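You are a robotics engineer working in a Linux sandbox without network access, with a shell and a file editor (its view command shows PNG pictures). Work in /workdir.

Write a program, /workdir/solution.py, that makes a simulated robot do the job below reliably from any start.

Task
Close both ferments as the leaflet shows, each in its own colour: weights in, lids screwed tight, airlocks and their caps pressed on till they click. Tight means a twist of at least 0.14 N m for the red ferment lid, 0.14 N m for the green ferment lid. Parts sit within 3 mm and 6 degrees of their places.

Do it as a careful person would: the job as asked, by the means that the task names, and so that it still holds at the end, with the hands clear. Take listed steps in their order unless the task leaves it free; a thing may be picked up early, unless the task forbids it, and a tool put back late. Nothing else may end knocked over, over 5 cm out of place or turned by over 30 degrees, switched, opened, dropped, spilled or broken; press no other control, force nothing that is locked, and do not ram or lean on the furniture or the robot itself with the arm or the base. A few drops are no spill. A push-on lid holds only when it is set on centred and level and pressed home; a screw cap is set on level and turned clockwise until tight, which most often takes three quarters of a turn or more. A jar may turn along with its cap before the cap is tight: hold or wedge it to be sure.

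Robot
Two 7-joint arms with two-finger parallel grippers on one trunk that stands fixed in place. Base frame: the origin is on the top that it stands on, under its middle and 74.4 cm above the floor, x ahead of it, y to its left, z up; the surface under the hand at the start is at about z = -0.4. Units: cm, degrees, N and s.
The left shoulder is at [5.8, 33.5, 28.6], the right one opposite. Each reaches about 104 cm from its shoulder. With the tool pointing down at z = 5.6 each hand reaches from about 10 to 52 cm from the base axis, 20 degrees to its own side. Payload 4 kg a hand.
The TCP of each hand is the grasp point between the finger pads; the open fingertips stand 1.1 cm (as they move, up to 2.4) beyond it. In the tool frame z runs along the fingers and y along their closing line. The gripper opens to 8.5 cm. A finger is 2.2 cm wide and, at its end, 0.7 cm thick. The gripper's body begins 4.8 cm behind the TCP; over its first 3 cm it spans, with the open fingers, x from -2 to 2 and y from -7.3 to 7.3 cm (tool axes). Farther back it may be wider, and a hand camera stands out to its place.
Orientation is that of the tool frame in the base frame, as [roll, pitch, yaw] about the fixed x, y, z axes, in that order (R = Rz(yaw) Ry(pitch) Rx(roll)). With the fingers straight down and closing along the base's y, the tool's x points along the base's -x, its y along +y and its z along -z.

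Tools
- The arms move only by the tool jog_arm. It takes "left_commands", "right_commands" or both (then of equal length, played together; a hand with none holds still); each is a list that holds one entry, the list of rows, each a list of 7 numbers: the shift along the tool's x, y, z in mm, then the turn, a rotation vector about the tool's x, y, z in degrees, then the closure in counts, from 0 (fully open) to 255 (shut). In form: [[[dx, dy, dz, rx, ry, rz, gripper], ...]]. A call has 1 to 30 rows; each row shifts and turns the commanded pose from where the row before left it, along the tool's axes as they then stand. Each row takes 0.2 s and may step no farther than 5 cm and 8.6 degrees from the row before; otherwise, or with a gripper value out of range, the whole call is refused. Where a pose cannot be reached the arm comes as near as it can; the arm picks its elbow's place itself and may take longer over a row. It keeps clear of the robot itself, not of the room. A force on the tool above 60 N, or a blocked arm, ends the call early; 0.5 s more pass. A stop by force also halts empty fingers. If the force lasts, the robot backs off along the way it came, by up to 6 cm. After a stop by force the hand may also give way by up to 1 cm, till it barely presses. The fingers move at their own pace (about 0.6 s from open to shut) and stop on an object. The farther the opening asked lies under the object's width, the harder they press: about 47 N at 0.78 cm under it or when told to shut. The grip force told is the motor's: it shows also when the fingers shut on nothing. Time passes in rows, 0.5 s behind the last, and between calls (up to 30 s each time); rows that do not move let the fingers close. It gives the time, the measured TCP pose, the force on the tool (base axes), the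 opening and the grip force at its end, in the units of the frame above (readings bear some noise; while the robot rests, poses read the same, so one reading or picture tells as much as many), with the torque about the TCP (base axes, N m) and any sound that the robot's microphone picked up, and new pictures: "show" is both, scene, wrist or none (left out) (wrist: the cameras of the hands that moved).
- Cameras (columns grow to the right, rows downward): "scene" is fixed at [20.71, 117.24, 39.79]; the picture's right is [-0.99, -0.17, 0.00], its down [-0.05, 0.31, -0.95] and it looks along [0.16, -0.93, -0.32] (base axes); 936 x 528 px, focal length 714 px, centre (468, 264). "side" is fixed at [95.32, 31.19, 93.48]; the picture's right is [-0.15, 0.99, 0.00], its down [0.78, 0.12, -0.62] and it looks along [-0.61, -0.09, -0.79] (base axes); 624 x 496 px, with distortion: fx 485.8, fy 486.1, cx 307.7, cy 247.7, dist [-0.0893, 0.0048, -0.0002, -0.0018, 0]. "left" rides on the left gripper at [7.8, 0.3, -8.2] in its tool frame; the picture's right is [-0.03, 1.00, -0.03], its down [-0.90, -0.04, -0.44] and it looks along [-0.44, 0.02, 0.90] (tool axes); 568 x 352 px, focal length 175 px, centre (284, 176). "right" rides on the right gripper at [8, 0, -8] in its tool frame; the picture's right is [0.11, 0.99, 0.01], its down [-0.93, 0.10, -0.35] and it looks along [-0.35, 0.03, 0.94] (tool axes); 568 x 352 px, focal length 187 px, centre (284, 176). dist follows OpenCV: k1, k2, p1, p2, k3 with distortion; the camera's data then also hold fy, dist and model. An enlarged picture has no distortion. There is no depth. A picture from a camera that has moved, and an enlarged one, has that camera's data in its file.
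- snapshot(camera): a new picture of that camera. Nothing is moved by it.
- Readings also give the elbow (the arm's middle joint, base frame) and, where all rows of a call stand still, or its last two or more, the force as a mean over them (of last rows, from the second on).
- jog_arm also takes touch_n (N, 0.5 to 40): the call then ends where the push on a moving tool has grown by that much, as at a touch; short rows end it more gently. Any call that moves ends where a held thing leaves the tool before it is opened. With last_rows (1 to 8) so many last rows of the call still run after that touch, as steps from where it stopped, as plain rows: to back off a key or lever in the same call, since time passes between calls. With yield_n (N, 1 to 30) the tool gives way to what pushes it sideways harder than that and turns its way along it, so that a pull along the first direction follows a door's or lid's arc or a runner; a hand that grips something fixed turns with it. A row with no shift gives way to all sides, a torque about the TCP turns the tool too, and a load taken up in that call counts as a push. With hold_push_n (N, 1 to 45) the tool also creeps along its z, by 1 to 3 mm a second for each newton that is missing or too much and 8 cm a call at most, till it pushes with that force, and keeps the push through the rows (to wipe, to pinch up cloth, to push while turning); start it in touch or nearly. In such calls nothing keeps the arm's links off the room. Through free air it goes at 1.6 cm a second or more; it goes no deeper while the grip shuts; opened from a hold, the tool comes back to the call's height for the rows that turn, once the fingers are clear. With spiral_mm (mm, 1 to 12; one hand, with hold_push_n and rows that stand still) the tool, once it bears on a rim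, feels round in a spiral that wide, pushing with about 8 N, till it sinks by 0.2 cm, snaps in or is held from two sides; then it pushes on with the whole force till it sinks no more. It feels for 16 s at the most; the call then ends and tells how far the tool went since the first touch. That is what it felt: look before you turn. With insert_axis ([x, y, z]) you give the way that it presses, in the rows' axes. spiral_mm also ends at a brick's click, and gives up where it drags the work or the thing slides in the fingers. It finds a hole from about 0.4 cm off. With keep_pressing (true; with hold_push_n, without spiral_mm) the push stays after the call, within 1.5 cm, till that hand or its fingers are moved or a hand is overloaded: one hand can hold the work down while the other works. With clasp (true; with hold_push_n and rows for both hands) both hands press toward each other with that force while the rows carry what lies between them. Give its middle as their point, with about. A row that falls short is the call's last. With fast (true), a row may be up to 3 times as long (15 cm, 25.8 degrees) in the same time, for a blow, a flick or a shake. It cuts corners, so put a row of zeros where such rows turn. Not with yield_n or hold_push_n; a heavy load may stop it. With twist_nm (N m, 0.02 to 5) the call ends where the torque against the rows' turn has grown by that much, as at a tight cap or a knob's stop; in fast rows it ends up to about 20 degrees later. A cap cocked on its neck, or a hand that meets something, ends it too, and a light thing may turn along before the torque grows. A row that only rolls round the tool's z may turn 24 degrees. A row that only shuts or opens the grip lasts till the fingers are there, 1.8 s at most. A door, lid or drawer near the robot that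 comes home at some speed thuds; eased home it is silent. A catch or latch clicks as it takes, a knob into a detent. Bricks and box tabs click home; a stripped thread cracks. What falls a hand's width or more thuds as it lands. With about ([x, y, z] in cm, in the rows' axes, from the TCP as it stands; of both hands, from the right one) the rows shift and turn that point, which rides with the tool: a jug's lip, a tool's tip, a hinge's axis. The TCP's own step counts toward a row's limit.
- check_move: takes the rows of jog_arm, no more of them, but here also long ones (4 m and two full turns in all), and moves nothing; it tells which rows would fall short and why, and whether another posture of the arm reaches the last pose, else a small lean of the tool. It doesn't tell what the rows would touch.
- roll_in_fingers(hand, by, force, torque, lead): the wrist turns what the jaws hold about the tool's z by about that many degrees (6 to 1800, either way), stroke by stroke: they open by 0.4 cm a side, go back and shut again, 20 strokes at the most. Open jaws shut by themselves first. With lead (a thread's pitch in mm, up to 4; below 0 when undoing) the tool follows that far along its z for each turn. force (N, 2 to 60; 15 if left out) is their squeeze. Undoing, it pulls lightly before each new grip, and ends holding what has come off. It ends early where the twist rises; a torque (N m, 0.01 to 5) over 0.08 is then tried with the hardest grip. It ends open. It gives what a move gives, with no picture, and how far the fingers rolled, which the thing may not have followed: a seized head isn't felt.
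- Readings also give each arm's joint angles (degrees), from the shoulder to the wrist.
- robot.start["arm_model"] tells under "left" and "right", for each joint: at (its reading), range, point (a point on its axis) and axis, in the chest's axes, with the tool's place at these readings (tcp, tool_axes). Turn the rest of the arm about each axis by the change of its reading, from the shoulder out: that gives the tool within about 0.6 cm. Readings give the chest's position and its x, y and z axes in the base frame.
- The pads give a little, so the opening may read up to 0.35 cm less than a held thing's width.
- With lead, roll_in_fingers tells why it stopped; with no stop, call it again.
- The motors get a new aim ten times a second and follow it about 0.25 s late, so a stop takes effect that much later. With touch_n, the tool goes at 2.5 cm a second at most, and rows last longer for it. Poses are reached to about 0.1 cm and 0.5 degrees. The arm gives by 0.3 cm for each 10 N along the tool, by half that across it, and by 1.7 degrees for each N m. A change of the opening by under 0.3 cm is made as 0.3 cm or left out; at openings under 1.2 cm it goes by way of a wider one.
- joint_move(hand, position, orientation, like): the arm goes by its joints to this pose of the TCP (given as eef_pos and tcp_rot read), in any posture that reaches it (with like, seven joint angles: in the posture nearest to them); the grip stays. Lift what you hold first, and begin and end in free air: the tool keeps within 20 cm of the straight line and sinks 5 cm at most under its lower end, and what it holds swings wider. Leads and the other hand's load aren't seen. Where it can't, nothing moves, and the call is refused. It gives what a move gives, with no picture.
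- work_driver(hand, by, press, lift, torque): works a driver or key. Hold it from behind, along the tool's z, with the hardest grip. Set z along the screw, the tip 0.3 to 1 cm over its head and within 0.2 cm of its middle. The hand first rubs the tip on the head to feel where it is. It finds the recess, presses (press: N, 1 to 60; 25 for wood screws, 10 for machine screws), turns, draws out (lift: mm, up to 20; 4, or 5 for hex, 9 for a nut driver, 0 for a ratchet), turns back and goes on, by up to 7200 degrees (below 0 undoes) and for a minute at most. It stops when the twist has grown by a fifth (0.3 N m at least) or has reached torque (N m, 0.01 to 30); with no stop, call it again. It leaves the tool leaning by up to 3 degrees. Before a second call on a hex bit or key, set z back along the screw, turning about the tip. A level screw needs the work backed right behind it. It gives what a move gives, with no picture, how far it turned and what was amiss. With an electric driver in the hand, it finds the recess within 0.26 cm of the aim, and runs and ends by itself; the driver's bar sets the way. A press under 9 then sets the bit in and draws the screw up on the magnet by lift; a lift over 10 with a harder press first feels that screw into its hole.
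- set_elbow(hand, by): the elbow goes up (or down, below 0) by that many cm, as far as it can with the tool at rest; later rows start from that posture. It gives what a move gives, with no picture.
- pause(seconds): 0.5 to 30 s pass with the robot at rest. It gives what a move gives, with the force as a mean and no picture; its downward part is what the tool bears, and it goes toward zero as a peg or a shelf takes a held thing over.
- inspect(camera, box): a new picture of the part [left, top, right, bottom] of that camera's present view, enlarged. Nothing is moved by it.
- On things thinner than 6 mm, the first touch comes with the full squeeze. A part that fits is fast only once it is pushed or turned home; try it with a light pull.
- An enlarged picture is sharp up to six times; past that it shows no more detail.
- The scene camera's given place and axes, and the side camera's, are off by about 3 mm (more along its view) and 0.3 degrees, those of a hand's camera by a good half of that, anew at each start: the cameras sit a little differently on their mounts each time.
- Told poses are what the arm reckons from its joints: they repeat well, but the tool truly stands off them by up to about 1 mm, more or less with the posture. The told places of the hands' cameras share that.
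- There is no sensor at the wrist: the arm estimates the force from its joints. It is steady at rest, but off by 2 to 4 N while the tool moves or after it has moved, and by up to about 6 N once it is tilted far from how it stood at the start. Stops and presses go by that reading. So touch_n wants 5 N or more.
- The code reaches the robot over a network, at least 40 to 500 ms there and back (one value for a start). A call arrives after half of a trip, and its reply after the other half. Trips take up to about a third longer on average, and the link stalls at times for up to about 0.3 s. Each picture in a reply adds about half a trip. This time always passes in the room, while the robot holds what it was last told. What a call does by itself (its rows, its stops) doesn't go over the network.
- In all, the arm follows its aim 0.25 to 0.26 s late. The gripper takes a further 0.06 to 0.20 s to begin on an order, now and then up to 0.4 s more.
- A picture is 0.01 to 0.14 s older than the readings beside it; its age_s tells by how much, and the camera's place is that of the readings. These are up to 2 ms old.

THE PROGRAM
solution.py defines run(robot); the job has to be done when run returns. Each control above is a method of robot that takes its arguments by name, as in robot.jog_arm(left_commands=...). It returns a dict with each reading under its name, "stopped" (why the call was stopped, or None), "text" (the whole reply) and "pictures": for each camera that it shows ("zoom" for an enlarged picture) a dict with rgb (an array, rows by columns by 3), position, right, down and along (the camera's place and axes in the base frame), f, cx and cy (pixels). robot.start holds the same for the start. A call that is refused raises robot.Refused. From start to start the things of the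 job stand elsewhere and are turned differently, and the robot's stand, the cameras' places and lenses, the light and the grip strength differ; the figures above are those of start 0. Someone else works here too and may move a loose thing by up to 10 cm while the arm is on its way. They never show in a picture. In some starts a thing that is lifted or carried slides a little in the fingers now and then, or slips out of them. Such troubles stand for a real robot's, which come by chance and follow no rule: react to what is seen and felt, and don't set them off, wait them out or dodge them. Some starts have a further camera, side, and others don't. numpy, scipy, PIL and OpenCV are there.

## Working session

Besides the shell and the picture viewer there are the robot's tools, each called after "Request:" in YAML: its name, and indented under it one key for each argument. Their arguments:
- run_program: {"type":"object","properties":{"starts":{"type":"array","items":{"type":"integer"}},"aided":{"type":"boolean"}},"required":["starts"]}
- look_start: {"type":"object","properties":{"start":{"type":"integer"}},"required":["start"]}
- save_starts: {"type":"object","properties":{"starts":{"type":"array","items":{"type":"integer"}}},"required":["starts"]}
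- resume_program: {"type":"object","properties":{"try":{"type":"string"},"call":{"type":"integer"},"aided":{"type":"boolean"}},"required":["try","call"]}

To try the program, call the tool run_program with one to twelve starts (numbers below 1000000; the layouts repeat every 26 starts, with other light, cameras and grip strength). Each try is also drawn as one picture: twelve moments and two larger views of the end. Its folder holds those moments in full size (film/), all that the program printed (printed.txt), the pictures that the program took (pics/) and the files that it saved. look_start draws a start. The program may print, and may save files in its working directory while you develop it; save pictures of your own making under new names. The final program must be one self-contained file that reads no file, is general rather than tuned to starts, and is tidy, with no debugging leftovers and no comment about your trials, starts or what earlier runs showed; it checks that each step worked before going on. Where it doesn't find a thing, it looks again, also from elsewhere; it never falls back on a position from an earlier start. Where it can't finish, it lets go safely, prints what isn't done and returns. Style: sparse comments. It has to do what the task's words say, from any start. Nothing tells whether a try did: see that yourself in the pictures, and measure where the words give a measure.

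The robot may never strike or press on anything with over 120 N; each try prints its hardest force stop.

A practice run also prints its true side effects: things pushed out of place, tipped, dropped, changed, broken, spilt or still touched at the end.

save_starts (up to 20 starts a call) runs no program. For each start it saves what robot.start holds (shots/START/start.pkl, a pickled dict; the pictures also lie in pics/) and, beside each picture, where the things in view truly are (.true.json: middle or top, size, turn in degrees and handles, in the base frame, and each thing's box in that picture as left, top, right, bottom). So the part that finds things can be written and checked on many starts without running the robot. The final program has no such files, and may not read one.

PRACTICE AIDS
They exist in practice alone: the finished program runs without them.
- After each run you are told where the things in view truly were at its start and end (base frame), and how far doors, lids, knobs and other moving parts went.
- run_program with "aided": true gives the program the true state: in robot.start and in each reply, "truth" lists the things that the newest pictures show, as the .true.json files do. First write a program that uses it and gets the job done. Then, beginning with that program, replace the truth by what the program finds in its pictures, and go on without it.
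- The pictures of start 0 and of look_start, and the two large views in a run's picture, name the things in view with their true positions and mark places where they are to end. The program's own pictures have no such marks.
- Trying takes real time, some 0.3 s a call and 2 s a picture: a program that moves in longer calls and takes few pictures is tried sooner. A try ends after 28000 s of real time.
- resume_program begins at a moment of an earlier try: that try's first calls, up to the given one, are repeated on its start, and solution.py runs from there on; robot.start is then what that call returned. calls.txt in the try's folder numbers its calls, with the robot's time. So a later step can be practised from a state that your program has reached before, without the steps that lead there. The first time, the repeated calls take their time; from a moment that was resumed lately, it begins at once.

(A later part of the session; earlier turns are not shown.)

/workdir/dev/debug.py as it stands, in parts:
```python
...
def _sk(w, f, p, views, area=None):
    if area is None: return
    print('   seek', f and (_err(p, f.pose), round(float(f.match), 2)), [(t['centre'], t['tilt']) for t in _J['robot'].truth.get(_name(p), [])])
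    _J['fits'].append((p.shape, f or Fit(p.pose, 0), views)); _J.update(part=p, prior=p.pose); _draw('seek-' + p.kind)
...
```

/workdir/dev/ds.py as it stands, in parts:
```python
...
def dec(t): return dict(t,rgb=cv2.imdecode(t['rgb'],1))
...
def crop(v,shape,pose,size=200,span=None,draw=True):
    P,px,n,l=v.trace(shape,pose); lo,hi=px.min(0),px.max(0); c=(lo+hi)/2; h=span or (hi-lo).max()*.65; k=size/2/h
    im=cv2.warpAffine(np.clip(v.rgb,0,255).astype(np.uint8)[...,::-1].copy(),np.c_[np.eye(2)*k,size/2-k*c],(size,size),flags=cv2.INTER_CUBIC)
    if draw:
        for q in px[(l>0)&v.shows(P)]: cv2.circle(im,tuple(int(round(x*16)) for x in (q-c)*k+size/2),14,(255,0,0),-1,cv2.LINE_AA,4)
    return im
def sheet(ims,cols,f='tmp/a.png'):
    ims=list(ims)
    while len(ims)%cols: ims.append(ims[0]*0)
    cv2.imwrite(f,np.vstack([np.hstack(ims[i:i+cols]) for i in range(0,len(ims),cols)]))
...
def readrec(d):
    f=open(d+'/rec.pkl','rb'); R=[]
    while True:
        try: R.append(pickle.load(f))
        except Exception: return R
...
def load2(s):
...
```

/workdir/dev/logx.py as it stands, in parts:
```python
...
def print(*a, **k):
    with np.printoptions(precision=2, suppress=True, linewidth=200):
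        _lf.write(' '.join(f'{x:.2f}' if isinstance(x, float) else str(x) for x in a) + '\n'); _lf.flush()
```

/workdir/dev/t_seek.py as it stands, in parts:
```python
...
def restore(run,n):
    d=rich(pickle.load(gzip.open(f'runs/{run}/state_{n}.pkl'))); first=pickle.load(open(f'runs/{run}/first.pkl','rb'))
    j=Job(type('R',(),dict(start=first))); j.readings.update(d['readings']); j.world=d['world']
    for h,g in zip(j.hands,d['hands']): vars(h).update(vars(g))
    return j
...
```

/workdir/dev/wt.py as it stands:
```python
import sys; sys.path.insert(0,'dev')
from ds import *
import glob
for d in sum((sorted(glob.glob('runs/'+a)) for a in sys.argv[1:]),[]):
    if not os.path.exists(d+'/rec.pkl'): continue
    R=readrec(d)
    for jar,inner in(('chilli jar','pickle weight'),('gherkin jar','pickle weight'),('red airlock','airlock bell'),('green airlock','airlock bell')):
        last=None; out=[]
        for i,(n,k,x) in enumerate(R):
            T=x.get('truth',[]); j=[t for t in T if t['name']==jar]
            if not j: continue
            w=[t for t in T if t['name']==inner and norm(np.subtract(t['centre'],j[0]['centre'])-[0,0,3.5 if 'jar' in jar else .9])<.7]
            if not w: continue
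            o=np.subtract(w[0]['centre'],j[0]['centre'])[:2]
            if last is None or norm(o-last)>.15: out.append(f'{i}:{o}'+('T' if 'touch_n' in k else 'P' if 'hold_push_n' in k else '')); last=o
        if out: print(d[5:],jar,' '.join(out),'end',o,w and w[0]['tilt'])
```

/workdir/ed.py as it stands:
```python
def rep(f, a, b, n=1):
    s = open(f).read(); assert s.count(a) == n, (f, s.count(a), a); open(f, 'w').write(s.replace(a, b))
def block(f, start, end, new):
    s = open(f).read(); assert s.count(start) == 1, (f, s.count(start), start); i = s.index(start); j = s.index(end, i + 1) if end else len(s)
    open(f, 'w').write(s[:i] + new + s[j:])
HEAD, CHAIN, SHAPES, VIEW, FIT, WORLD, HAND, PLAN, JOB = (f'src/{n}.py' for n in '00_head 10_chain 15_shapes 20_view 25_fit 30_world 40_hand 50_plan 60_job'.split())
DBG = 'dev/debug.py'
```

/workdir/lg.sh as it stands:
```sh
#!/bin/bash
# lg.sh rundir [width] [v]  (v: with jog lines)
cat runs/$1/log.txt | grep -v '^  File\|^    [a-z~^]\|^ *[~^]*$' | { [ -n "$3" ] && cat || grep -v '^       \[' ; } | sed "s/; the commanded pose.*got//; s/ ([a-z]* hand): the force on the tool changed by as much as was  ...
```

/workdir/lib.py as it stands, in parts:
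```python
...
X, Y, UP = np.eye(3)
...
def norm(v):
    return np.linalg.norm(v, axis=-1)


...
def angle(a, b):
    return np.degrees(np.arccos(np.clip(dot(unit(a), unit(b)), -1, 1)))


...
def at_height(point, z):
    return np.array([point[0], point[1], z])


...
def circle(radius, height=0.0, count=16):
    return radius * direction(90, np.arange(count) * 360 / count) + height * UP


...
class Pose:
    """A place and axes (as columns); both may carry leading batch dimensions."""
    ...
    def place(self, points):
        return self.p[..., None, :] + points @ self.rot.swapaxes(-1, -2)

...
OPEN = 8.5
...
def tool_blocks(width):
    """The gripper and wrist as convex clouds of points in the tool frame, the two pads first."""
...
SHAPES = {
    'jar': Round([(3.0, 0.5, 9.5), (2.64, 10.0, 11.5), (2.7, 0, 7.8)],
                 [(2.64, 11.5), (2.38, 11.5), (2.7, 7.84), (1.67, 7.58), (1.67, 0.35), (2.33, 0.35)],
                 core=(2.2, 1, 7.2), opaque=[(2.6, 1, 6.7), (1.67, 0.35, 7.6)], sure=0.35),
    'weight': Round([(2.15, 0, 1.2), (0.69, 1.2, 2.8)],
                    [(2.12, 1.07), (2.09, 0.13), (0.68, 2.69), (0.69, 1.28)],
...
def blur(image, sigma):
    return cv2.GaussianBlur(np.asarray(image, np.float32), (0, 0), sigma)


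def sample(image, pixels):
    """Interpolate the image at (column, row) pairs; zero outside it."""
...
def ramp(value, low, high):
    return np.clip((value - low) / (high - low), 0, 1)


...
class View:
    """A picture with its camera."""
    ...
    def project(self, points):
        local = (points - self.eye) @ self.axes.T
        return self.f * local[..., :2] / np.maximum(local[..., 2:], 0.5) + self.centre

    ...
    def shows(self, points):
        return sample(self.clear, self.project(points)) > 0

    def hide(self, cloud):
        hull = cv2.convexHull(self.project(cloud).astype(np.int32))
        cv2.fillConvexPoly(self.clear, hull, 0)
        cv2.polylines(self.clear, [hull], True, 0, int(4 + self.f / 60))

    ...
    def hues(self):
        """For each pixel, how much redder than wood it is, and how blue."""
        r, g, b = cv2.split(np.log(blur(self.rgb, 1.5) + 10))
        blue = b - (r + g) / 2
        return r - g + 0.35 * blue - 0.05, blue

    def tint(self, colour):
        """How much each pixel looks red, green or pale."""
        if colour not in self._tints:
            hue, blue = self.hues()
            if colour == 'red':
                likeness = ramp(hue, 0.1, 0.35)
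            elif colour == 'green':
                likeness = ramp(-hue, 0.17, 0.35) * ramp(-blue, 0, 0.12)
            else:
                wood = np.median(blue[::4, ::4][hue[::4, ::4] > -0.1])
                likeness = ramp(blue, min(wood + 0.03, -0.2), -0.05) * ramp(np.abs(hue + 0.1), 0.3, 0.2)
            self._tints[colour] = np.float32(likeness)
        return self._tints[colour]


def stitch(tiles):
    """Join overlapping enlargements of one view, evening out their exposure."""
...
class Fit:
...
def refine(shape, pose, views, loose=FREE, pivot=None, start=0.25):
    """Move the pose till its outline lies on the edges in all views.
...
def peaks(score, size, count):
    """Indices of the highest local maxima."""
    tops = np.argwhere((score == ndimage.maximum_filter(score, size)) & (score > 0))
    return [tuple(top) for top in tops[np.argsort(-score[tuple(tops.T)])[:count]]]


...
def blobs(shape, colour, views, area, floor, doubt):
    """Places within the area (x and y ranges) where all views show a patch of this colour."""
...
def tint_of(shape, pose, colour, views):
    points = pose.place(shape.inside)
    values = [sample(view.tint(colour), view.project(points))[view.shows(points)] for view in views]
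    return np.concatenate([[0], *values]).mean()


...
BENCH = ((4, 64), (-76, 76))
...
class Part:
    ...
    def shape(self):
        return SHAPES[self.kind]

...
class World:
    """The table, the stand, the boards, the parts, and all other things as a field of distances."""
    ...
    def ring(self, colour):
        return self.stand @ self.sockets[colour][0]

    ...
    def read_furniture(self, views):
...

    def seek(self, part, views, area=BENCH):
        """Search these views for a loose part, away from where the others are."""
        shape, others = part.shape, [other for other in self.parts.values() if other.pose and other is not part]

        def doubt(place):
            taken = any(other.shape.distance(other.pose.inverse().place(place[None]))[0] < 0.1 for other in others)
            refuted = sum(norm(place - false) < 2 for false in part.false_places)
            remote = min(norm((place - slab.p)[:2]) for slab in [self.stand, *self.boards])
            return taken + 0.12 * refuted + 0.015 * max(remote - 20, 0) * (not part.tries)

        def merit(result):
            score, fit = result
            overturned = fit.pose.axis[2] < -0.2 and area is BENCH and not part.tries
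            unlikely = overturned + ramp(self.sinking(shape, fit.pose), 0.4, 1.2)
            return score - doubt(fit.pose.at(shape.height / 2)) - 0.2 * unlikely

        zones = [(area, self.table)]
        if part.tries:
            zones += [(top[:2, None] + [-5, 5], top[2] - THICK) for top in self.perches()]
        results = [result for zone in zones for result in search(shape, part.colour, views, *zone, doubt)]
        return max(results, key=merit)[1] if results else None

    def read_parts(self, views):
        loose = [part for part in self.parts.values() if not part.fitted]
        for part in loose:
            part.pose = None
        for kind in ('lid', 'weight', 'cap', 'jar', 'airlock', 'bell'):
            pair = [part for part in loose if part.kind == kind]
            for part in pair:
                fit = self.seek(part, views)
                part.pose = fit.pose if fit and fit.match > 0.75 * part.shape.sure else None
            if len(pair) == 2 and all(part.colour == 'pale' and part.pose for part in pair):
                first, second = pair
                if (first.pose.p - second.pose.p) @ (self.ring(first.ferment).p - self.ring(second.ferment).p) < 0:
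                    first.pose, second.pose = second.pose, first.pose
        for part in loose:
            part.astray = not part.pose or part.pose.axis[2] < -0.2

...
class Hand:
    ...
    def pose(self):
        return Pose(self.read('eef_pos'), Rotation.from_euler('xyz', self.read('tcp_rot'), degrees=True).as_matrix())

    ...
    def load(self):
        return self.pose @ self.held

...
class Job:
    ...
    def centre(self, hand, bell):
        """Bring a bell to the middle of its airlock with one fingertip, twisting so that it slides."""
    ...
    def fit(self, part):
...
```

```bash
cd /workdir && cat > dev/sv.py <<'EOF'
import sys; sys.path.insert(0,'dev')
from t_seek import *
def extract(run):
    R=readrec('runs/'+run); st=sorted(glob.glob(f'runs/{run}/state_*.pkl'))
    if not st: return
    j=restore(run,int(st[0].split('_')[-1][:-4])); H={h.side:h for h in j.hands}; vs=[]; T={}; k=0
    for n,(name,kw,r) in enumerate(R):
        j.readings.update(r)
        for t in r.get('truth',[]): T[t['name'],round(t['centre'][1]/8) if t['name'] in('pickle weight','airlock bell') else 0]=t
        if n>3 and all(R[i][0]=='inspect' for i in range(n-3,n+1)) and (n+1==len(R) or R[n+1][0]!='inspect'):
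            h=H[kw['camera']]; vs.append(dict(tiles=[R[i][2]['pictures']['zoom'] for i in range(n-3,n+1)],pose=(h.pose.p,h.pose.rot),corr=(h.correction.p,h.correction.rot)))
            if len(vs)==6: pickle.dump((vs,list(T.values())),open(f'data/sv_{run}_{k}.pkl','wb')); k+=1; vs=[]; T={}
def load3(fn):
    d,T=pickle.load(open(fn,'rb')); vs=[]
    for v in d:
        w=View(stitch([dec(t) for t in v['tiles']]),Pose(*v['corr']))
        for b in tool_blocks(OPEN)[:9]: w.hide(Pose(*v['pose']).place(b))
        vs.append(w)
    return vs,T
def world(): return World([np.array([5.8,y,28.6]) for y in(33.5,-33.5)])
if __name__=='__main__':
    for d in glob.glob('runs/'+sys.argv[1]): extract(d[5:])
EOF
./py dev/sv.py '01[89]*'; ./py dev/sv.py '02[02]*'; ls data/sv_*
cat > tmp/t6.py <<'EOF'
from dev.sv import *
vs,T=load3('data/sv_022_start11_0.pkl'); S=SHAPES['weight']
p=Pose(np.array([22.7,-24.4,2.1-1.4])); ims=[]
near=[v for v in vs if v.shows(p.p)]
f=refine(S,p,near); print(f.match,f.pose.p,tint_of(S,f.pose,'pale',near))
for v in near: ims.append(crop(v,S,f.pose,300,120,False))
for v in near:
    u=View(dict(rgb=np.dstack([v.tint('pale')*255]*3),position=v.eye,right=v.axes[0],down=v.axes[1],along=v.axes[2],f=v.f,cx=v.centre[0]+.5,cy=v.centre[1]+.5)); ims.append(crop(u,S,f.pose,300,120,False))
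sheet(ims,len(near))
print(blobs(S,'pale',vs,BENCH,-.45,lambda p:0))
EOF
./py tmp/t6.py
```

```text
data/sv_018_start16_0.pkl
data/sv_018_start17_0.pkl
data/sv_018_start1_0.pkl
data/sv_019_start3_0.pkl
data/sv_019_start3_1.pkl
data/sv_019_start3_2.pkl
data/sv_019_start3_3.pkl
data/sv_019_start8_0.pkl
data/sv_019_start8_1.pkl
data/sv_019_start8_2.pkl
data/sv_019_start8_3.pkl
data/sv_019_start8_4.pkl
data/sv_019_start8_5.pkl
data/sv_020_start2_0.pkl
data/sv_020_start4_0.pkl
data/sv_020_start5_0.pkl
data/sv_020_start7_0.pkl
data/sv_020_start8_0.pkl
data/sv_022_start11_0.pkl
data/sv_022_start11_1.pkl
data/sv_022_start11_2.pkl
data/sv_022_start11_3.pkl
data/sv_022_start11_4.pkl
data/sv_022_start11_5.pkl
data/sv_022_start11_6.pkl
data/sv_022_start12_0.pkl
data/sv_022_start13_0.pkl
data/sv_022_start14_0.pkl
data/sv_022_start15_0.pkl
data/sv_022_start6_0.pkl
data/sv_022_start9_0.pkl
0.7942242965765428 [ 22.75 -24.51   0.62] 0.442766869154114
[array([ 60.8 , -34.  ,   0.95]), array([55.6 , 30.8 ,  0.95]), array([10.8 , 36.  ,  0.95]), array([ 60.8 , -19.6 ,   0.95]), array([57.2 , 52.8 ,  0.95]), array([  6.  , -75.2 ,   1.95]), array([56.4 , 22.  ,  1.95]), array([47.6 , 21.6 ,  0.95]), array([32.  , 40.  ,  0.95])]
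```

View /workdir/tmp/a.png

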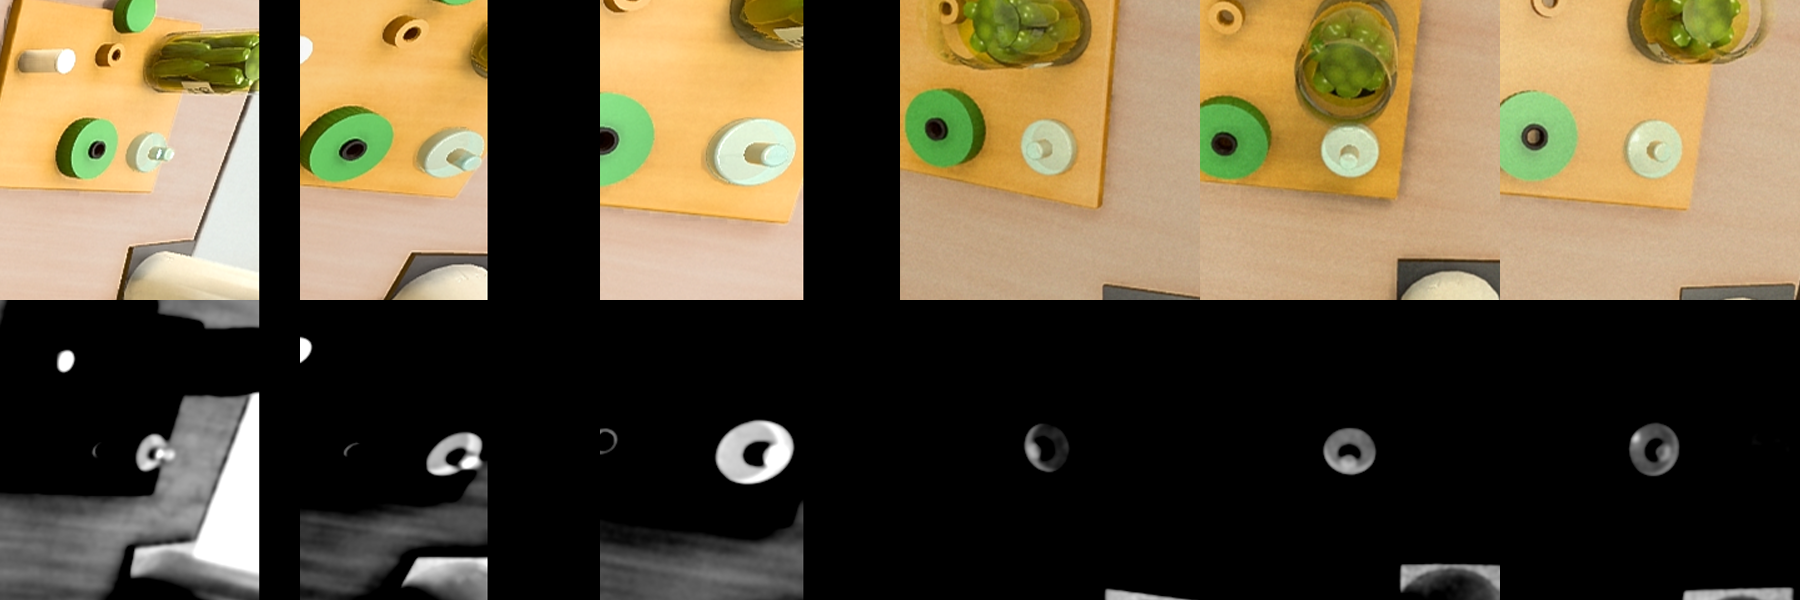

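```bash
cd /workdir && cat > tmp/t6.py <<'EOF'
from dev.sv import *
def allsets():
    for s in ALL: yield f'a{s}',*load(s)[:2]
    for s in NEW: yield f'b{s}',*load2(s)[:2]
    for fn in sorted(glob.glob('data/sv_*_0.pkl')): yield fn[8:-6],*load3(fn)
for name,vs,T in allsets():
    if name[0]=='a' and name not in('a0','a19'): continue
    o=[]
    for half in (vs[:len(vs)//2],vs[len(vs)//2:]):
        W=[];B={'pickle weight':[],'airlock bell':[]};A=[]
        for v in half:
            hue,blue=v.hues(); W.append(np.median(blue[::4,::4][hue[::4,::4]>-.1]))
            for t in T:
                if t['name'] in B and v.shows(np.array(t['centre'])) and norm(v.eye-t['centre'])<62:
                    c=np.array(t['centre']); pts=c+(circle(1.5,-.3) if t['name'][0]=='p' else circle(.4))
                    B[t['name']].append((np.median(sample(blue,v.project(pts))),np.median(sample(hue,v.project(pts))))); A.append(np.median(sample(blue,v.project(c+circle(4,-1.4)))))
        o.append(f"wood {np.mean(W):.2f} around {min(A):.2f} wt {np.mean(B['pickle weight'],0)} bell {np.mean(B['airlock bell'],0)}")
    print(f'{name:12}',' | '.join(o),flush=True)
EOF
./py tmp/t6.py 2>&1 | grep -v Warn
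```

```text
a0           wood -0.48 around -1.34 wt [-0.03 -0.16] bell [-0.08 -0.05] | wood -0.40 around -0.99 wt [-0.08 -0.1 ] bell [-0.04 -0.05]
a19          wood -0.35 around -0.85 wt [-0.06 -0.2 ] bell [-0.16 -0.06] | wood -0.34 around -0.59 wt [-0.08 -0.17] bell [-0.12 -0.08]
b10          wood -0.42 around -0.75 wt [-0.   -0.19] bell [-0.16 -0.09] | wood -0.28 around -0.70 wt [-0.02 -0.17] bell [-0.11 -0.09]
b14          wood -0.51 around -0.89 wt [-0.06 -0.1 ] bell [-0.06 -0.03] | wood -0.32 around -0.72 wt [-0.04 -0.09] bell [-0.   -0.05]
b15          wood -0.42 around -0.67 wt [ 0.03 -0.17] bell [-0.01 -0.06] | wood -0.41 around -0.68 wt [ 0.06 -0.17] bell [-0.02 -0.06]
b33          wood -0.26 around -0.84 wt [-0.04 -0.07] bell [-0.06  0.  ] | wood -0.25 around -0.65 wt [-0.03 -0.07] bell [-0.04  0.01]
b37          wood -0.47 around -1.13 wt [-0.07 -0.17] bell [-0.15 -0.05] | wood -0.35 around -0.79 wt [-0.09 -0.17] bell [-0.05 -0.08]
b18          wood -0.54 around -0.99 wt [-0.02 -0.11] bell [-0.03 -0.05] | wood -0.34 around -1.01 wt [-0.04 -0.12] bell [-0.07 -0.05]
018_start16  wood -0.33 around -0.87 wt [-0.07 -0.12] bell [-0.05 -0.04] | wood -0.28 around -0.59 wt [-0.07 -0.1 ] bell [-0.14 -0.01]
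018_start17  wood -0.31 around -0.84 wt [-0.04 -0.11] bell [-0.03 -0.06] | wood -0.31 around -0.76 wt [-0.06 -0.11] bell [-0.04 -0.05]
018_start1   wood -0.32 around -1.04 wt [-0.05 -0.2 ] bell [-0.12 -0.09] | wood -0.27 around -0.59 wt [-0.1  -0.15] bell [-0.17 -0.07]
019_start3   wood -0.37 around -0.75 wt [-0.03 -0.17] bell [-0.08 -0.05] | wood -0.32 around -0.93 wt [ 0.   -0.16] bell [-0.06 -0.06]
019_start8   wood -0.39 around -0.39 wt [-0.03 -0.24] bell [-0.04 -0.14] | wood -0.31 around -0.55 wt [ 0.01 -0.23] bell [-0.09 -0.12]
020_start2   wood -0.28 around -0.55 wt [ 0.09 -0.18] bell [ 0.04 -0.08] | wood -0.25 around -0.74 wt [ 0.07 -0.14] bell [-0.03 -0.04]
020_start4   wood -0.31 around -0.88 wt [ 0.07 -0.2 ] bell [-0.01 -0.08] | wood -0.27 around -0.70 wt [ 0.08 -0.17] bell [-0.07 -0.07]
020_start5   wood -0.39 around -0.75 wt [-0.12 -0.21] bell [-0.16 -0.07] | wood -0.37 around -0.67 wt [-0.14 -0.19] bell [-0.15 -0.06]
020_start7   wood -0.25 around -0.75 wt [-0.05 -0.13] bell [-0.05 -0.04] | wood -0.28 around -0.64 wt [-0.1  -0.11] bell [-0.1  -0.03]
020_start8   wood -0.39 around -0.39 wt [-0.03 -0.24] bell [-0.04 -0.14] | wood -0.31 around -0.55 wt [ 0.02 -0.22] bell [-0.1  -0.11]
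022_start11  wood -0.25 around -1.75 wt [-0.04 -0.17] bell [-0.13 -0.06] | wood -0.22 around -1.12 wt [-0.16 -0.16] bell [-0.13 -0.1 ]
022_start12  wood -0.48 around -0.76 wt [-0.11 -0.13] bell [-0.07 -0.09] | wood -0.38 around -0.85 wt [-0.06 -0.13] bell [-0.14 -0.07]
022_start13  wood -0.33 around -0.53 wt [ 0.03 -0.03] bell [0.05 0.02] | wood -0.32 around -0.63 wt [ 0.05 -0.04] bell [0.01 0.02]
022_start14  wood -0.50 around -0.89 wt [-0.06 -0.1 ] bell [-0.08 -0.02] | wood -0.34 around -0.74 wt [-0.05 -0.07] bell [-0.01 -0.04]
022_start15  wood -0.42 around -0.67 wt [ 0.03 -0.17] bell [ 0.01 -0.06] | wood -0.40 around -0.68 wt [ 0.07 -0.17] bell [-0.02 -0.05]
022_start6   wood -0.29 around -0.72 wt [ 0.   -0.09] bell [-0.02 -0.01] | wood -0.22 around -0.66 wt [ 0.04 -0.1 ] bell [ 0.01 -0.04]
022_start9   wood -0.38 around -0.94 wt [-0.11 -0.19] bell [-0.1  -0.13] | wood -0.31 around -0.64 wt [-0.07 -0.17] bell [-0.11 -0.09]
```

```bash
cd /workdir && cat >> dev/sv.py <<'EOF'
def allsets(k=0,n=1):
    L=[(f'a{s}',load,s) for s in ALL]+[(f'b{s}',load2,s) for s in NEW]+[(fn[8:-6],load3,fn) for fn in sorted(glob.glob('data/sv_*_0.pkl'))]
    for name,f,s in L[k::n]: yield name,*f(s)[:2]
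EOF
cat > tmp/t6.py <<'EOF'
from dev.sv import *
import inspect
src=inspect.getsource(lib.blobs).split('    tops =')[0]+"    tops = {top: score[top] * (1 - 2 * doubt(cells[top])) for top in peaks(score, (9, 9, 15), 40)}\n    return [(cells[t],tops[t]) for t in sorted(tops,key=tops.get)[::-1]]"
exec(src)
def pale(v,k):
    hue,blue=v.hues(); wood = np.median(blue[::4, ::4][hue[::4, ::4] > -0.1]); n=int(10*v.f/v.eye[2])
    blue=blue+k*(blue-cv2.blur(blue,(n,n)))
    return np.float32(ramp(blue, min(wood + 0.03, -0.2), -0.05) * ramp(np.abs(hue + 0.1), 0.3, 0.2))
for name,vs,T in allsets(int(sys.argv[1]),2):
    st=[t for t in T if t['name']=='ferment stand'][0]; table=st['foot_top_z'][0]; o=[]
    sl=[np.array(t['centre']) for t in T if t['name'].endswith(('stand','board'))]
    doubt=lambda p:.015*max(min(norm((p-s)[:2]) for s in sl)-20,0)
    for k in (0,.15,.3):
        for v in vs: v._tints['pale']=pale(v,k)
        for kind,nm in(('weight','pickle weight'),('bell','airlock bell')):
            B=blobs(SHAPES[kind],'pale',vs,BENCH,table,doubt)
            for t in T:
                if t['name']==nm: o.append(next((f'{i}:{s:.2f}' for i,(p,s) in enumerate(B) if norm(p-t['centre'])<2),'NONE  '))
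            o.append(f'({B[8][1]:.2f})')
        o.append('|')
    print(f'{name:12}',*o,flush=True)
EOF
./py tmp/t6.py 0 > tmp/c1.txt 2>&1 & sleep 1; PYTHONPATH=. python3 tmp/t6.py 1 > tmp/c2.txt 2>&1; wait; cat tmp/c1.txt tmp/c2.txt | sed 's/0\././g'
```

```text
a0           1:.51 0:.60 (.23) 37:.03 0:.81 (.43) | 1:.55 0:.70 (.24) 37:.02 0:.83 (.43) | 1:.55 0:.73 (.25) 37:.03 1:.84 (.43) |
a2           0:.78 1:.73 (.31) 3:.84 2:.84 (.51) | 0:.80 1:.77 (.32) 3:.85 2:.88 (.51) | 0:.80 1:.79 (.36) 3:.85 2:.90 (.51) |
a4           0:.77 2:.71 (.49) 3:.85 5:.83 (.75) | 0:.78 1:.75 (.50) 2:.87 5:.84 (.76) | 1:.78 0:.78 (.50) 2:.88 5:.84 (.76) |
a6           0:.75 1:.71 (.38) 2:.84 3:.84 (.59) | 0:.78 1:.73 (.41) 2:.86 3:.86 (.62) | 0:.79 1:.75 (.42) 2:.87 3:.87 (.63) |
a8           0:.77 1:.69 (.32) 1:.85 3:.80 (.49) | 0:.79 1:.73 (.36) 1:.88 3:.82 (.53) | 0:.79 1:.75 (.38) 2:.88 3:.82 (.55) |
a11          0:.72 6:.31 (.30) 17:.33 2:.60 (.49) | 0:.74 2:.51 (.33) 19:.39 1:.77 (.54) | 0:.74 2:.61 (.33) 21:.37 2:.80 (.56) |
a13          1:.76 0:.77 (.36) 0:.94 3:.88 (.46) | 1:.78 0:.79 (.37) 0:.95 3:.89 (.47) | 1:.79 0:.80 (.38) 1:.95 3:.90 (.51) |
a19          0:.65 2:.55 (.30) 2:.74 1:.75 (.59) | 0:.74 1:.66 (.31) 1:.84 4:.82 (.61) | 0:.78 1:.70 (.34) 3:.86 4:.83 (.61) |
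b14          0:.72 1:.66 (.29) 0:.86 4:.72 (.51) | 0:.79 1:.72 (.31) 1:.90 4:.75 (.59) | 0:.82 1:.75 (.33) 1:.91 4:.75 (.60) |
b33          1:.66 0:.68 (.35) 3:.79 2:.79 (.54) | 0:.74 1:.72 (.42) 2:.84 3:.83 (.57) | 0:.77 1:.74 (.42) 2:.86 3:.86 (.60) |
b18          0:.73 1:.67 (.35) 3:.81 1:.82 (.56) | 0:.77 1:.76 (.37) 3:.84 2:.85 (.56) | 1:.78 0:.78 (.38) 3:.85 2:.87 (.56) |
018_start17  0:.69 1:.62 (.31) 2:.79 0:.89 (.48) | 0:.77 1:.72 (.32) 3:.85 0:.91 (.52) | 0:.80 1:.76 (.34) 3:.87 1:.92 (.52) |
019_start3   0:.69 1:.68 (.32) 3:.81 2:.83 (.55) | 1:.71 0:.72 (.34) 2:.86 3:.84 (.59) | 1:.72 0:.75 (.36) 2:.87 3:.84 (.61) |
020_start2   0:.78 1:.73 (.35) 2:.84 3:.84 (.50) | 0:.80 1:.76 (.35) 3:.85 2:.87 (.53) | 0:.80 1:.79 (.35) 3:.85 2:.89 (.54) |
020_start5   0:.58 2:.41 (.25) 2:.63 1:.72 (.41) | 0:.70 1:.53 (.28) 1:.81 2:.79 (.44) | 0:.77 1:.62 (.30) 1:.87 2:.83 (.46) |
020_start8   0:.76 1:.73 (.25) 25:.16 2:.80 (.42) | 0:.78 1:.75 (.26) 25:.16 2:.81 (.47) | 0:.79 1:.77 (.27) 27:.16 2:.81 (.48) |
022_start12  1:.65 0:.67 (.40) 0:.86 1:.81 (.57) | 0:.75 1:.73 (.45) 0:.93 3:.83 (.60) | 0:.78 1:.77 (.47) 0:.93 3:.84 (.66) |
022_start14  0:.71 1:.64 (.30) 0:.85 4:.72 (.50) | 0:.79 1:.71 (.32) 1:.90 3:.75 (.59) | 0:.81 1:.74 (.33) 1:.91 4:.78 (.60) |
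022_start6   0:.76 1:.70 (.39) 2:.85 3:.83 (.59) | 0:.79 1:.72 (.40) 2:.87 3:.86 (.62) | 0:.80 1:.74 (.41) 2:.88 3:.87 (.63) |
Traceback (most recent call last):
  File "/workdir/tmp/t6.py", line 1, in <module>
    from dev.sv import *
  File "/workdir/dev/sv.py", line 2, in <module>
    from t_seek import *
  File "/workdir/dev/t_seek.py", line 2, in <module>
    from ds import *
  File "/workdir/dev/ds.py", line 2, in <module>
    from lib import *
  File "/workdir/lib.py", line 13, in <module>
    import cv2
ModuleNotFoundError: No module named 'cv2'
```

```bash
cd /workdir && cat > tmp/e.py <<'EOF'
from ed import *
rep(VIEW, """                likeness = ramp(blue, min(wood""", """                # Pale parts let some of what lies under them shine through.
                blue += 0.25 * (blue - cv2.blur(blue, [int(10 * self.f / max(self.eye[2], 10))] * 2))
                likeness = ramp(blue, min(wood""")
rep(WORLD, """                fit = self.seek(part, views)
                part.pose = fit.pose if fit and fit.match > 0.75 * part.shape.sure else None
""", """                best = Fit(None, 0.75 * part.shape.sure)
                for area in [BENCH, *(board.p[:2, None] + [-17, 17] for board in self.boards)]:
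                    if best.match < 1.1 * part.shape.sure:
                        best = max(best, self.seek(part, views, area) or best, key=lambda fit: fit.match)
                part.pose = best.pose
""")
rep(WORLD, "def seek(self, part, views, area=BENCH):", "def seek(self, part, views, area):")
rep(DBG, "    if area is None: return\n", "    if len(views) > 4: return\n")
EOF
./e; cat > tmp/t5.py <<'EOF'
from dev.sv import *
_s=World.seek; N=[]
def sk(w,p,v,a): f=_s(w,p,v,a); N.append(f'{p.kind}{f and f.match or 0:.2f}' if a is not BENCH else ''); return f
World.seek=sk
for name,vs,T in (allsets(int(sys.argv[1]),2) if sys.argv[1].isdigit() else ((f,*load3(f)) for f in sorted(glob.glob(f'data/sv_{sys.argv[1]}.pkl')))):
    t0=time.time(); w=world(); w.read_furniture(vs); t1=time.time(); N.clear(); w.read_parts(vs); o=[]
    for p in w.parts.values():
        if p.pose is None: o.append(f'{p} NONE'); continue
        t=min([t for t in T if KN.get(t['name'])==(p.kind,p.colour)],key=lambda t:norm(p.middle-t['centre'])); e=norm(p.middle-t['centre']); ti=angle(p.pose.axis,UP)
        if e>.45 or abs(ti-t['tilt'])>9: o.append(f"{p} e{e:.2f} {ti:.0f}/{t['tilt']};")
    t=[t for t in T if t['name']=='ferment stand'][0]
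    print(name,f'{t1-t0:.0f}s {time.time()-t1:.0f}s',len(w.boards),w.ring('red').p[1]>w.ring('green').p[1],w.stand.p-at_height(t['centre'],t['foot_top_z'][0]),*o,*[n for n in N if n],flush=True)
EOF
./py tmp/t5.py 0 > tmp/c1.txt 2>&1 & sleep 1; PYTHONPATH=$PYTHONPATH:. python3 tmp/t5.py 1 > tmp/c2.txt 2>&1; wait; cat tmp/c1.txt tmp/c2.txt
```

```text
unused: [] long: [] lines 1867
Still running in the background as job /tmp/bash_jobs.1000/e15b6c2c3593 (pid 8081).
```

```bash
cd /workdir && ./lg.sh 022_start11 200 v | sed -n '/== red lid/,/== red airlock/p' | cut -c1-170; ./py dev/wt.py '022*'
```

```text
[700 1264s] 1709r == red lid
 confirm [704 1268s] True [0.88, 0.36] m 0.87 0.86 0.87 at [35.06 62.31 1.81] tilt 0.0 err [-0.04 0.01 0.11] true tilt 0 
 pick [705 1271s] left cost 0.54 lean 0.00 tooltilt 0.00 open 8.30 [-46. 29. -1. 109. 1. 42. -76.]
 [710 1278s] l 5 t8 [35.09 62.32 2.96] F [-1.3 0.1 1.8] Mz 0.13 w 8.48 0.00 j7 -75 
 [711 1279s] l 1 [35.08 62.32 2.96] F [-1.4 -0.4 2.2] Mz 0.12 w 6.08 37.90 j7 -75 
 taken m 0.87
 carrier [718 1292s] m 0.53 0.52 moved [ 0.04 0.12 -0.02] at [30.18 26.55 6.76] tilt 0.0 err [ 0.08 0.05 -0.04] true tilt 0
 load [720 1295s] m 0.87 0.86 0.86 moved [ 0.05 -0.02 0.07] 0.02 at [30.19 26.45 15.96] tilt 0.3 err [ 0.09 -0.05 0.06] true tilt 0
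 [724 1303s] l 13 t8 [30.17 26.6 13.99] F [-1.9 0.5 2.3] Mz 0.13 w 6.08 38.00 j7 -20 ["stopped in row 13 TOUCH"] short 0.54
 [725 1304s] l 4 t8 [30.17 26.58 13.99] F [-2. 1.8 2.8] Mz 0.14 w 6.08 38.10 j7 -20 ["stopped in row 3 TOUCH"] short 0.54
 [726 1310s] l 23 {'hold_push_n': 13} [30.24 26.6 13.76] F [-3.9 -0.6 13.9] Mz -0.02 w 6.08 37.70 j7 147 short 0.31
 [727 1312s] l 1 [30.22 26.61 13.76] F [-0.5 -0.4 0.7] Mz -0.03 w 7.48 0.00 j7 147 
 [729 1314s] l 1 [30.28 26.56 17.52] F [-0.6 0.6 0.8] Mz 0.00 w 7.48 0.10 j7 155 
 [734 1324s] l 1 [30.28 26.51 13.7 ] F [0. 0.9 1.9] Mz 0.02 w 6.08 46.40 j7 7 
 [735 1328s] l 18 {'hold_push_n': 13} [30.17 26.49 13.53] F [-2.7 1.8 13.3] Mz 0.06 w 6.08 46.80 j7 137 short 0.15
 [736 1330s] l 1 [30.15 26.5 13.53] F [-1.1 0.7 2. ] Mz 0.03 w 7.44 0.00 j7 137 
 [738 1333s] l 1 [30.22 26.47 17.33] F [-1.5 0.1 0.6] Mz -0.05 w 7.44 0.10 j7 140 
 [744 1343s] l 1 [30.11 26.56 13.59] F [ 0.5 -0.6 1.2] Mz 0.04 w 6.04 46.20 j7 18 
 [745 1348s] l 18 {'hold_push_n': 13} [30.23 26.54 13.4 ] F [-0.4 -0.7 11.7] Mz 0.14 w 6.04 46.20 j7 134 short 0.02
 [746 1350s] l 1 [30.22 26.55 13.4 ] F [-1. -0.4 3.6] Mz 0.04 w 7.40 0.20 j7 134 
 wound 439.00
 [754 1364s] l 1 [30.12 26.59 17.26] F [-2. 0.8 0.7] Mz 0.06 w 4.04 0.00 j7 18 
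 [758 1370s] l 9 t8 [30.26 26.59 15.11] F [ 0.8 -0.6 2.8] Mz 0.10 w 4.04 0.20 j7 20 ["stopped in row 8 TOUCH"]
 [759 1372s] l 4 t8 [30.26 26.54 15.1 ] F [-0.1 -0.5 3.3] Mz -0.01 w 4.04 0.40 j7 20 ["stopped in row 4 TOUCH"]
 [760 1374s] l 4 {'hold_push_n': 35, 'keep_pressing': True} [30.43 26.48 14.93] F [-2.2 -3.1 27.8] Mz -0.16 w 4.28 6.10 j7 28 
 [761 1376s] l 4 {'hold_push_n': 35, 'keep_pressing': True} [30.58 26.42 14.99] F [-2.7 -4.4 33.3] Mz 0.25 w 3.96 7.30 j7 35 
 [762 1378s] l 4 {'hold_push_n': 35, 'keep_pressing': True} [30.59 26.34 14.97] F [-1.9 -4. 34.1] Mz 0.23 w 4.00 8.50 j7 42 
 [763 1380s] l 4 {'hold_push_n': 35, 'keep_pressing': True} [30.73 26.27 14.9 ] F [ 1.1 -4.6 31.9] Mz 0.20 w 4.32 9.10 j7 50 
 [764 1382s] l 4 {'hold_push_n': 35, 'keep_pressing': True} [30.72 26.22 14.87] F [-0.9 -7. 28.5] Mz 0.24 w 4.20 8.50 j7 58 
 [765 1384s] l 4 {'hold_push_n': 35, 'keep_pressing': True} [30.62 26.23 14.84] F [-0.7 -9.2 33. ] Mz 0.17 w 4.12 10.10 j7 66 
 [766 1386s] l 4 {'hold_push_n': 35, 'keep_pressing': True} [30.5 26.29 14.82] F [-3.8 -7. 33.6] Mz 0.21 w 4.16 11.20 j7 75 
 [767 1387s] l 4 {'hold_push_n': 35, 'keep_pressing': True} [30.32 26.31 14.8 ] F [-6.4 -5.2 35.7] Mz 0.26 w 4.16 11.50 j7 83 
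 [768 1390s] l 4 {'hold_push_n': 35, 'keep_pressing': True} [30.23 26.4 14.77] F [-6. -4. 33.1] Mz 0.18 w 4.20 11.00 j7 93 
 [769 1391s] l 4 {'hold_push_n': 35, 'keep_pressing': True} [30.18 26.38 14.74] F [-8.8 -2.1 34.2] Mz 0.22 w 4.28 13.80 j7 104 
 [770 1392s] l 3 [30.22 26.54 16.37] F [-1.3 1.3 0.4] Mz 0.04 w 4.68 2.20 j7 99 ['stopped in row 2 (left hand): the held thing left the tool; the commanded pose is now th
 tight [771 1394s] [0.17 0.04] turned 450.00
 [772 1395s] l 1 [30.25 26.42 19.22] F [-1.4 0.4 1.9] Mz -0.03 w 7.56 0.00 j7 91 
 [778 1407s] l 1 [30.19 26.53 13.4 ] F [0.5 1.4 3.3] Mz -0.02 w 6.08 46.40 j7 -89 
 [780 1415s] l 32 {'hold_push_n': 13} [30.28 26.54 13.37] F [-1.9 4.6 14. ] Mz 0.07 w 6.08 45.70 j7 103 short -0.01
 [781 1417s] l 1 [30.26 26.53 13.37] F [-1.7 1.8 1.8] Mz -0.08 w 7.44 0.10 j7 103 
 wound 450.00
 [789 1431s] l 1 [30.17 26.54 17.17] F [-1. 1.2 1.4] Mz -0.07 w 4.04 0.10 j7 15 
 [793 1436s] l 9 t8 [30.26 26.53 15.09] F [-1.2 0. 3.6] Mz 0.11 w 4.04 0.20 j7 18 ["stopped in row 8 TOUCH"]
 [794 1438s] l 4 t8 [30.25 26.53 15.1 ] F [-1.7 -0.5 3.6] Mz 0.07 w 4.04 0.20 j7 18 ["stopped in row 3 TOUCH"]
 [795 1440s] l 4 {'hold_push_n': 35, 'keep_pressing': True} [30.35 26.66 15.08] F [-6.4 2.6 37. ] Mz 0.60 w 3.88 7.20 j7 25 
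 [796 1441s] l 4 {'hold_push_n': 35, 'keep_pressing': True} [30.4 26.66 15.08] F [-4. 0.6 32.9] Mz 0.34 w 3.84 5.80 j7 32 
 [797 1443s] l 4 {'hold_push_n': 35, 'keep_pressing': True} [30.48 26.58 15.08] F [-2.6 1.4 33.1] Mz 0.40 w 3.88 5.20 j7 41 
 [798 1445s] l 4 {'hold_push_n': 35, 'keep_pressing': True} [30.59 26.48 15.07] F [-1.7 -1.9 31.9] Mz 0.34 w 3.88 6.10 j7 50 
 [799 1446s] l 3 [30.25 26.53 16.78] F [-1.3 -0.7 2.7] Mz -0.10 w 4.04 0.00 j7 41 ['stopped in row 2 (left hand): the held thing left the tool; the commanded pose is now 
 tight [800 1447s] [0.38 0.04] turned 450.00
 DONE [800 1447s] true foot on carrier [ 0. 0. 10.25] tilt 0 yaw -104.00 -133.00
[800 1447s] 1964r == red airlock
022_start11 chilli jar 196:[0.1 0.1]T 735:[ 0.1 -0.1]P 780:[0.  0.1]P end [0.  0.1] 0
022_start11 red airlock 865:[0.  0.1] end [0.1 0.1] 0
022_start12 chilli jar 172:[ 0.  -0.1]T end [0. 0.] 0
022_start12 gherkin jar 207:[ 0.  -0.1]T 597:[-0.1  0.1]P end [-0.1  0. ] 0
022_start12 red airlock 455:[-0.2  0. ] 470:[0.3 0. ]P 484:[ 0.1 -0.2]P end [ 0.1 -0.1] 0
022_start12 green airlock 520:[0. 0.] end [0. 0.] 0
022_start13 chilli jar 170:[0.1 0. ]T 262:[-0.1  0.1]T end [0.  0.2] 0
022_start13 gherkin jar 205:[-0.1  0.1]T 208:[-0.1 -0.1] 433:[-0.2  0.1]T end [-0.2  0. ] 0
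022_start13 red airlock 477:[0.1 0.1] end [0.1 0.1] 0
022_start13 green airlock 523:[-0.1 -0.1] end [-0.1 -0.1] 0
022_start14 chilli jar 198:[ 0.1 -0.1]T 200:[-0.1 -0.1] 204:[0.  0.1] 430:[0.1 0.3]P end [0.1 0.2] 0
022_start14 gherkin jar 231:[ 0.  -0.1]T 372:[0.  0.1] end [-0.1  0.1] 0
022_start14 red airlock 517:[0.1 0. ] end [0.1 0. ] 0
022_start14 green airlock 549:[ 0.  -0.1] end [0. 0.] 0
022_start15 chilli jar 171:[0.1 0.1]T end [0. 0.] 0
022_start15 gherkin jar 222:[0.  0.1]T 225:[-0.2 -0.1] end [-0.2 -0.1] 0
022_start15 red airlock 484:[0.1 0. ] end [0.1 0. ] 0
022_start15 green airlock 520:[-0.1 -0.1] end [-0.1  0. ] 0
022_start6 chilli jar 187:[0. 0.]T end [0.  0.1] 0
022_start6 gherkin jar 222:[0. 0.]T end [0.1 0.1] 0
022_start6 red airlock 477:[0.  0.2] end [0.  0.2] 0
022_start6 green airlock 509:[-0.1  0. ] end [-0.1  0.1] 0
022_start9 chilli jar 178:[-0.1 -0.1]T 392:[0.  0.1] end [0.1 0.1] 0
022_start9 gherkin jar 216:[0. 0.]T 260:[ 0.  -0.2]P 314:[0. 0.]P 520:[-0.1 -0.2] end [-0.1 -0.1] 0
022_start9 red airlock 456:[0. 0.] 470:[0.3 0. ]P 471:[0.1 0. ] 484:[-0.1  0.1] end [-0.1  0.1] 0
022_start9 green airlock 521:[ 0.1 -0.2] end [ 0.  -0.2] 0
```

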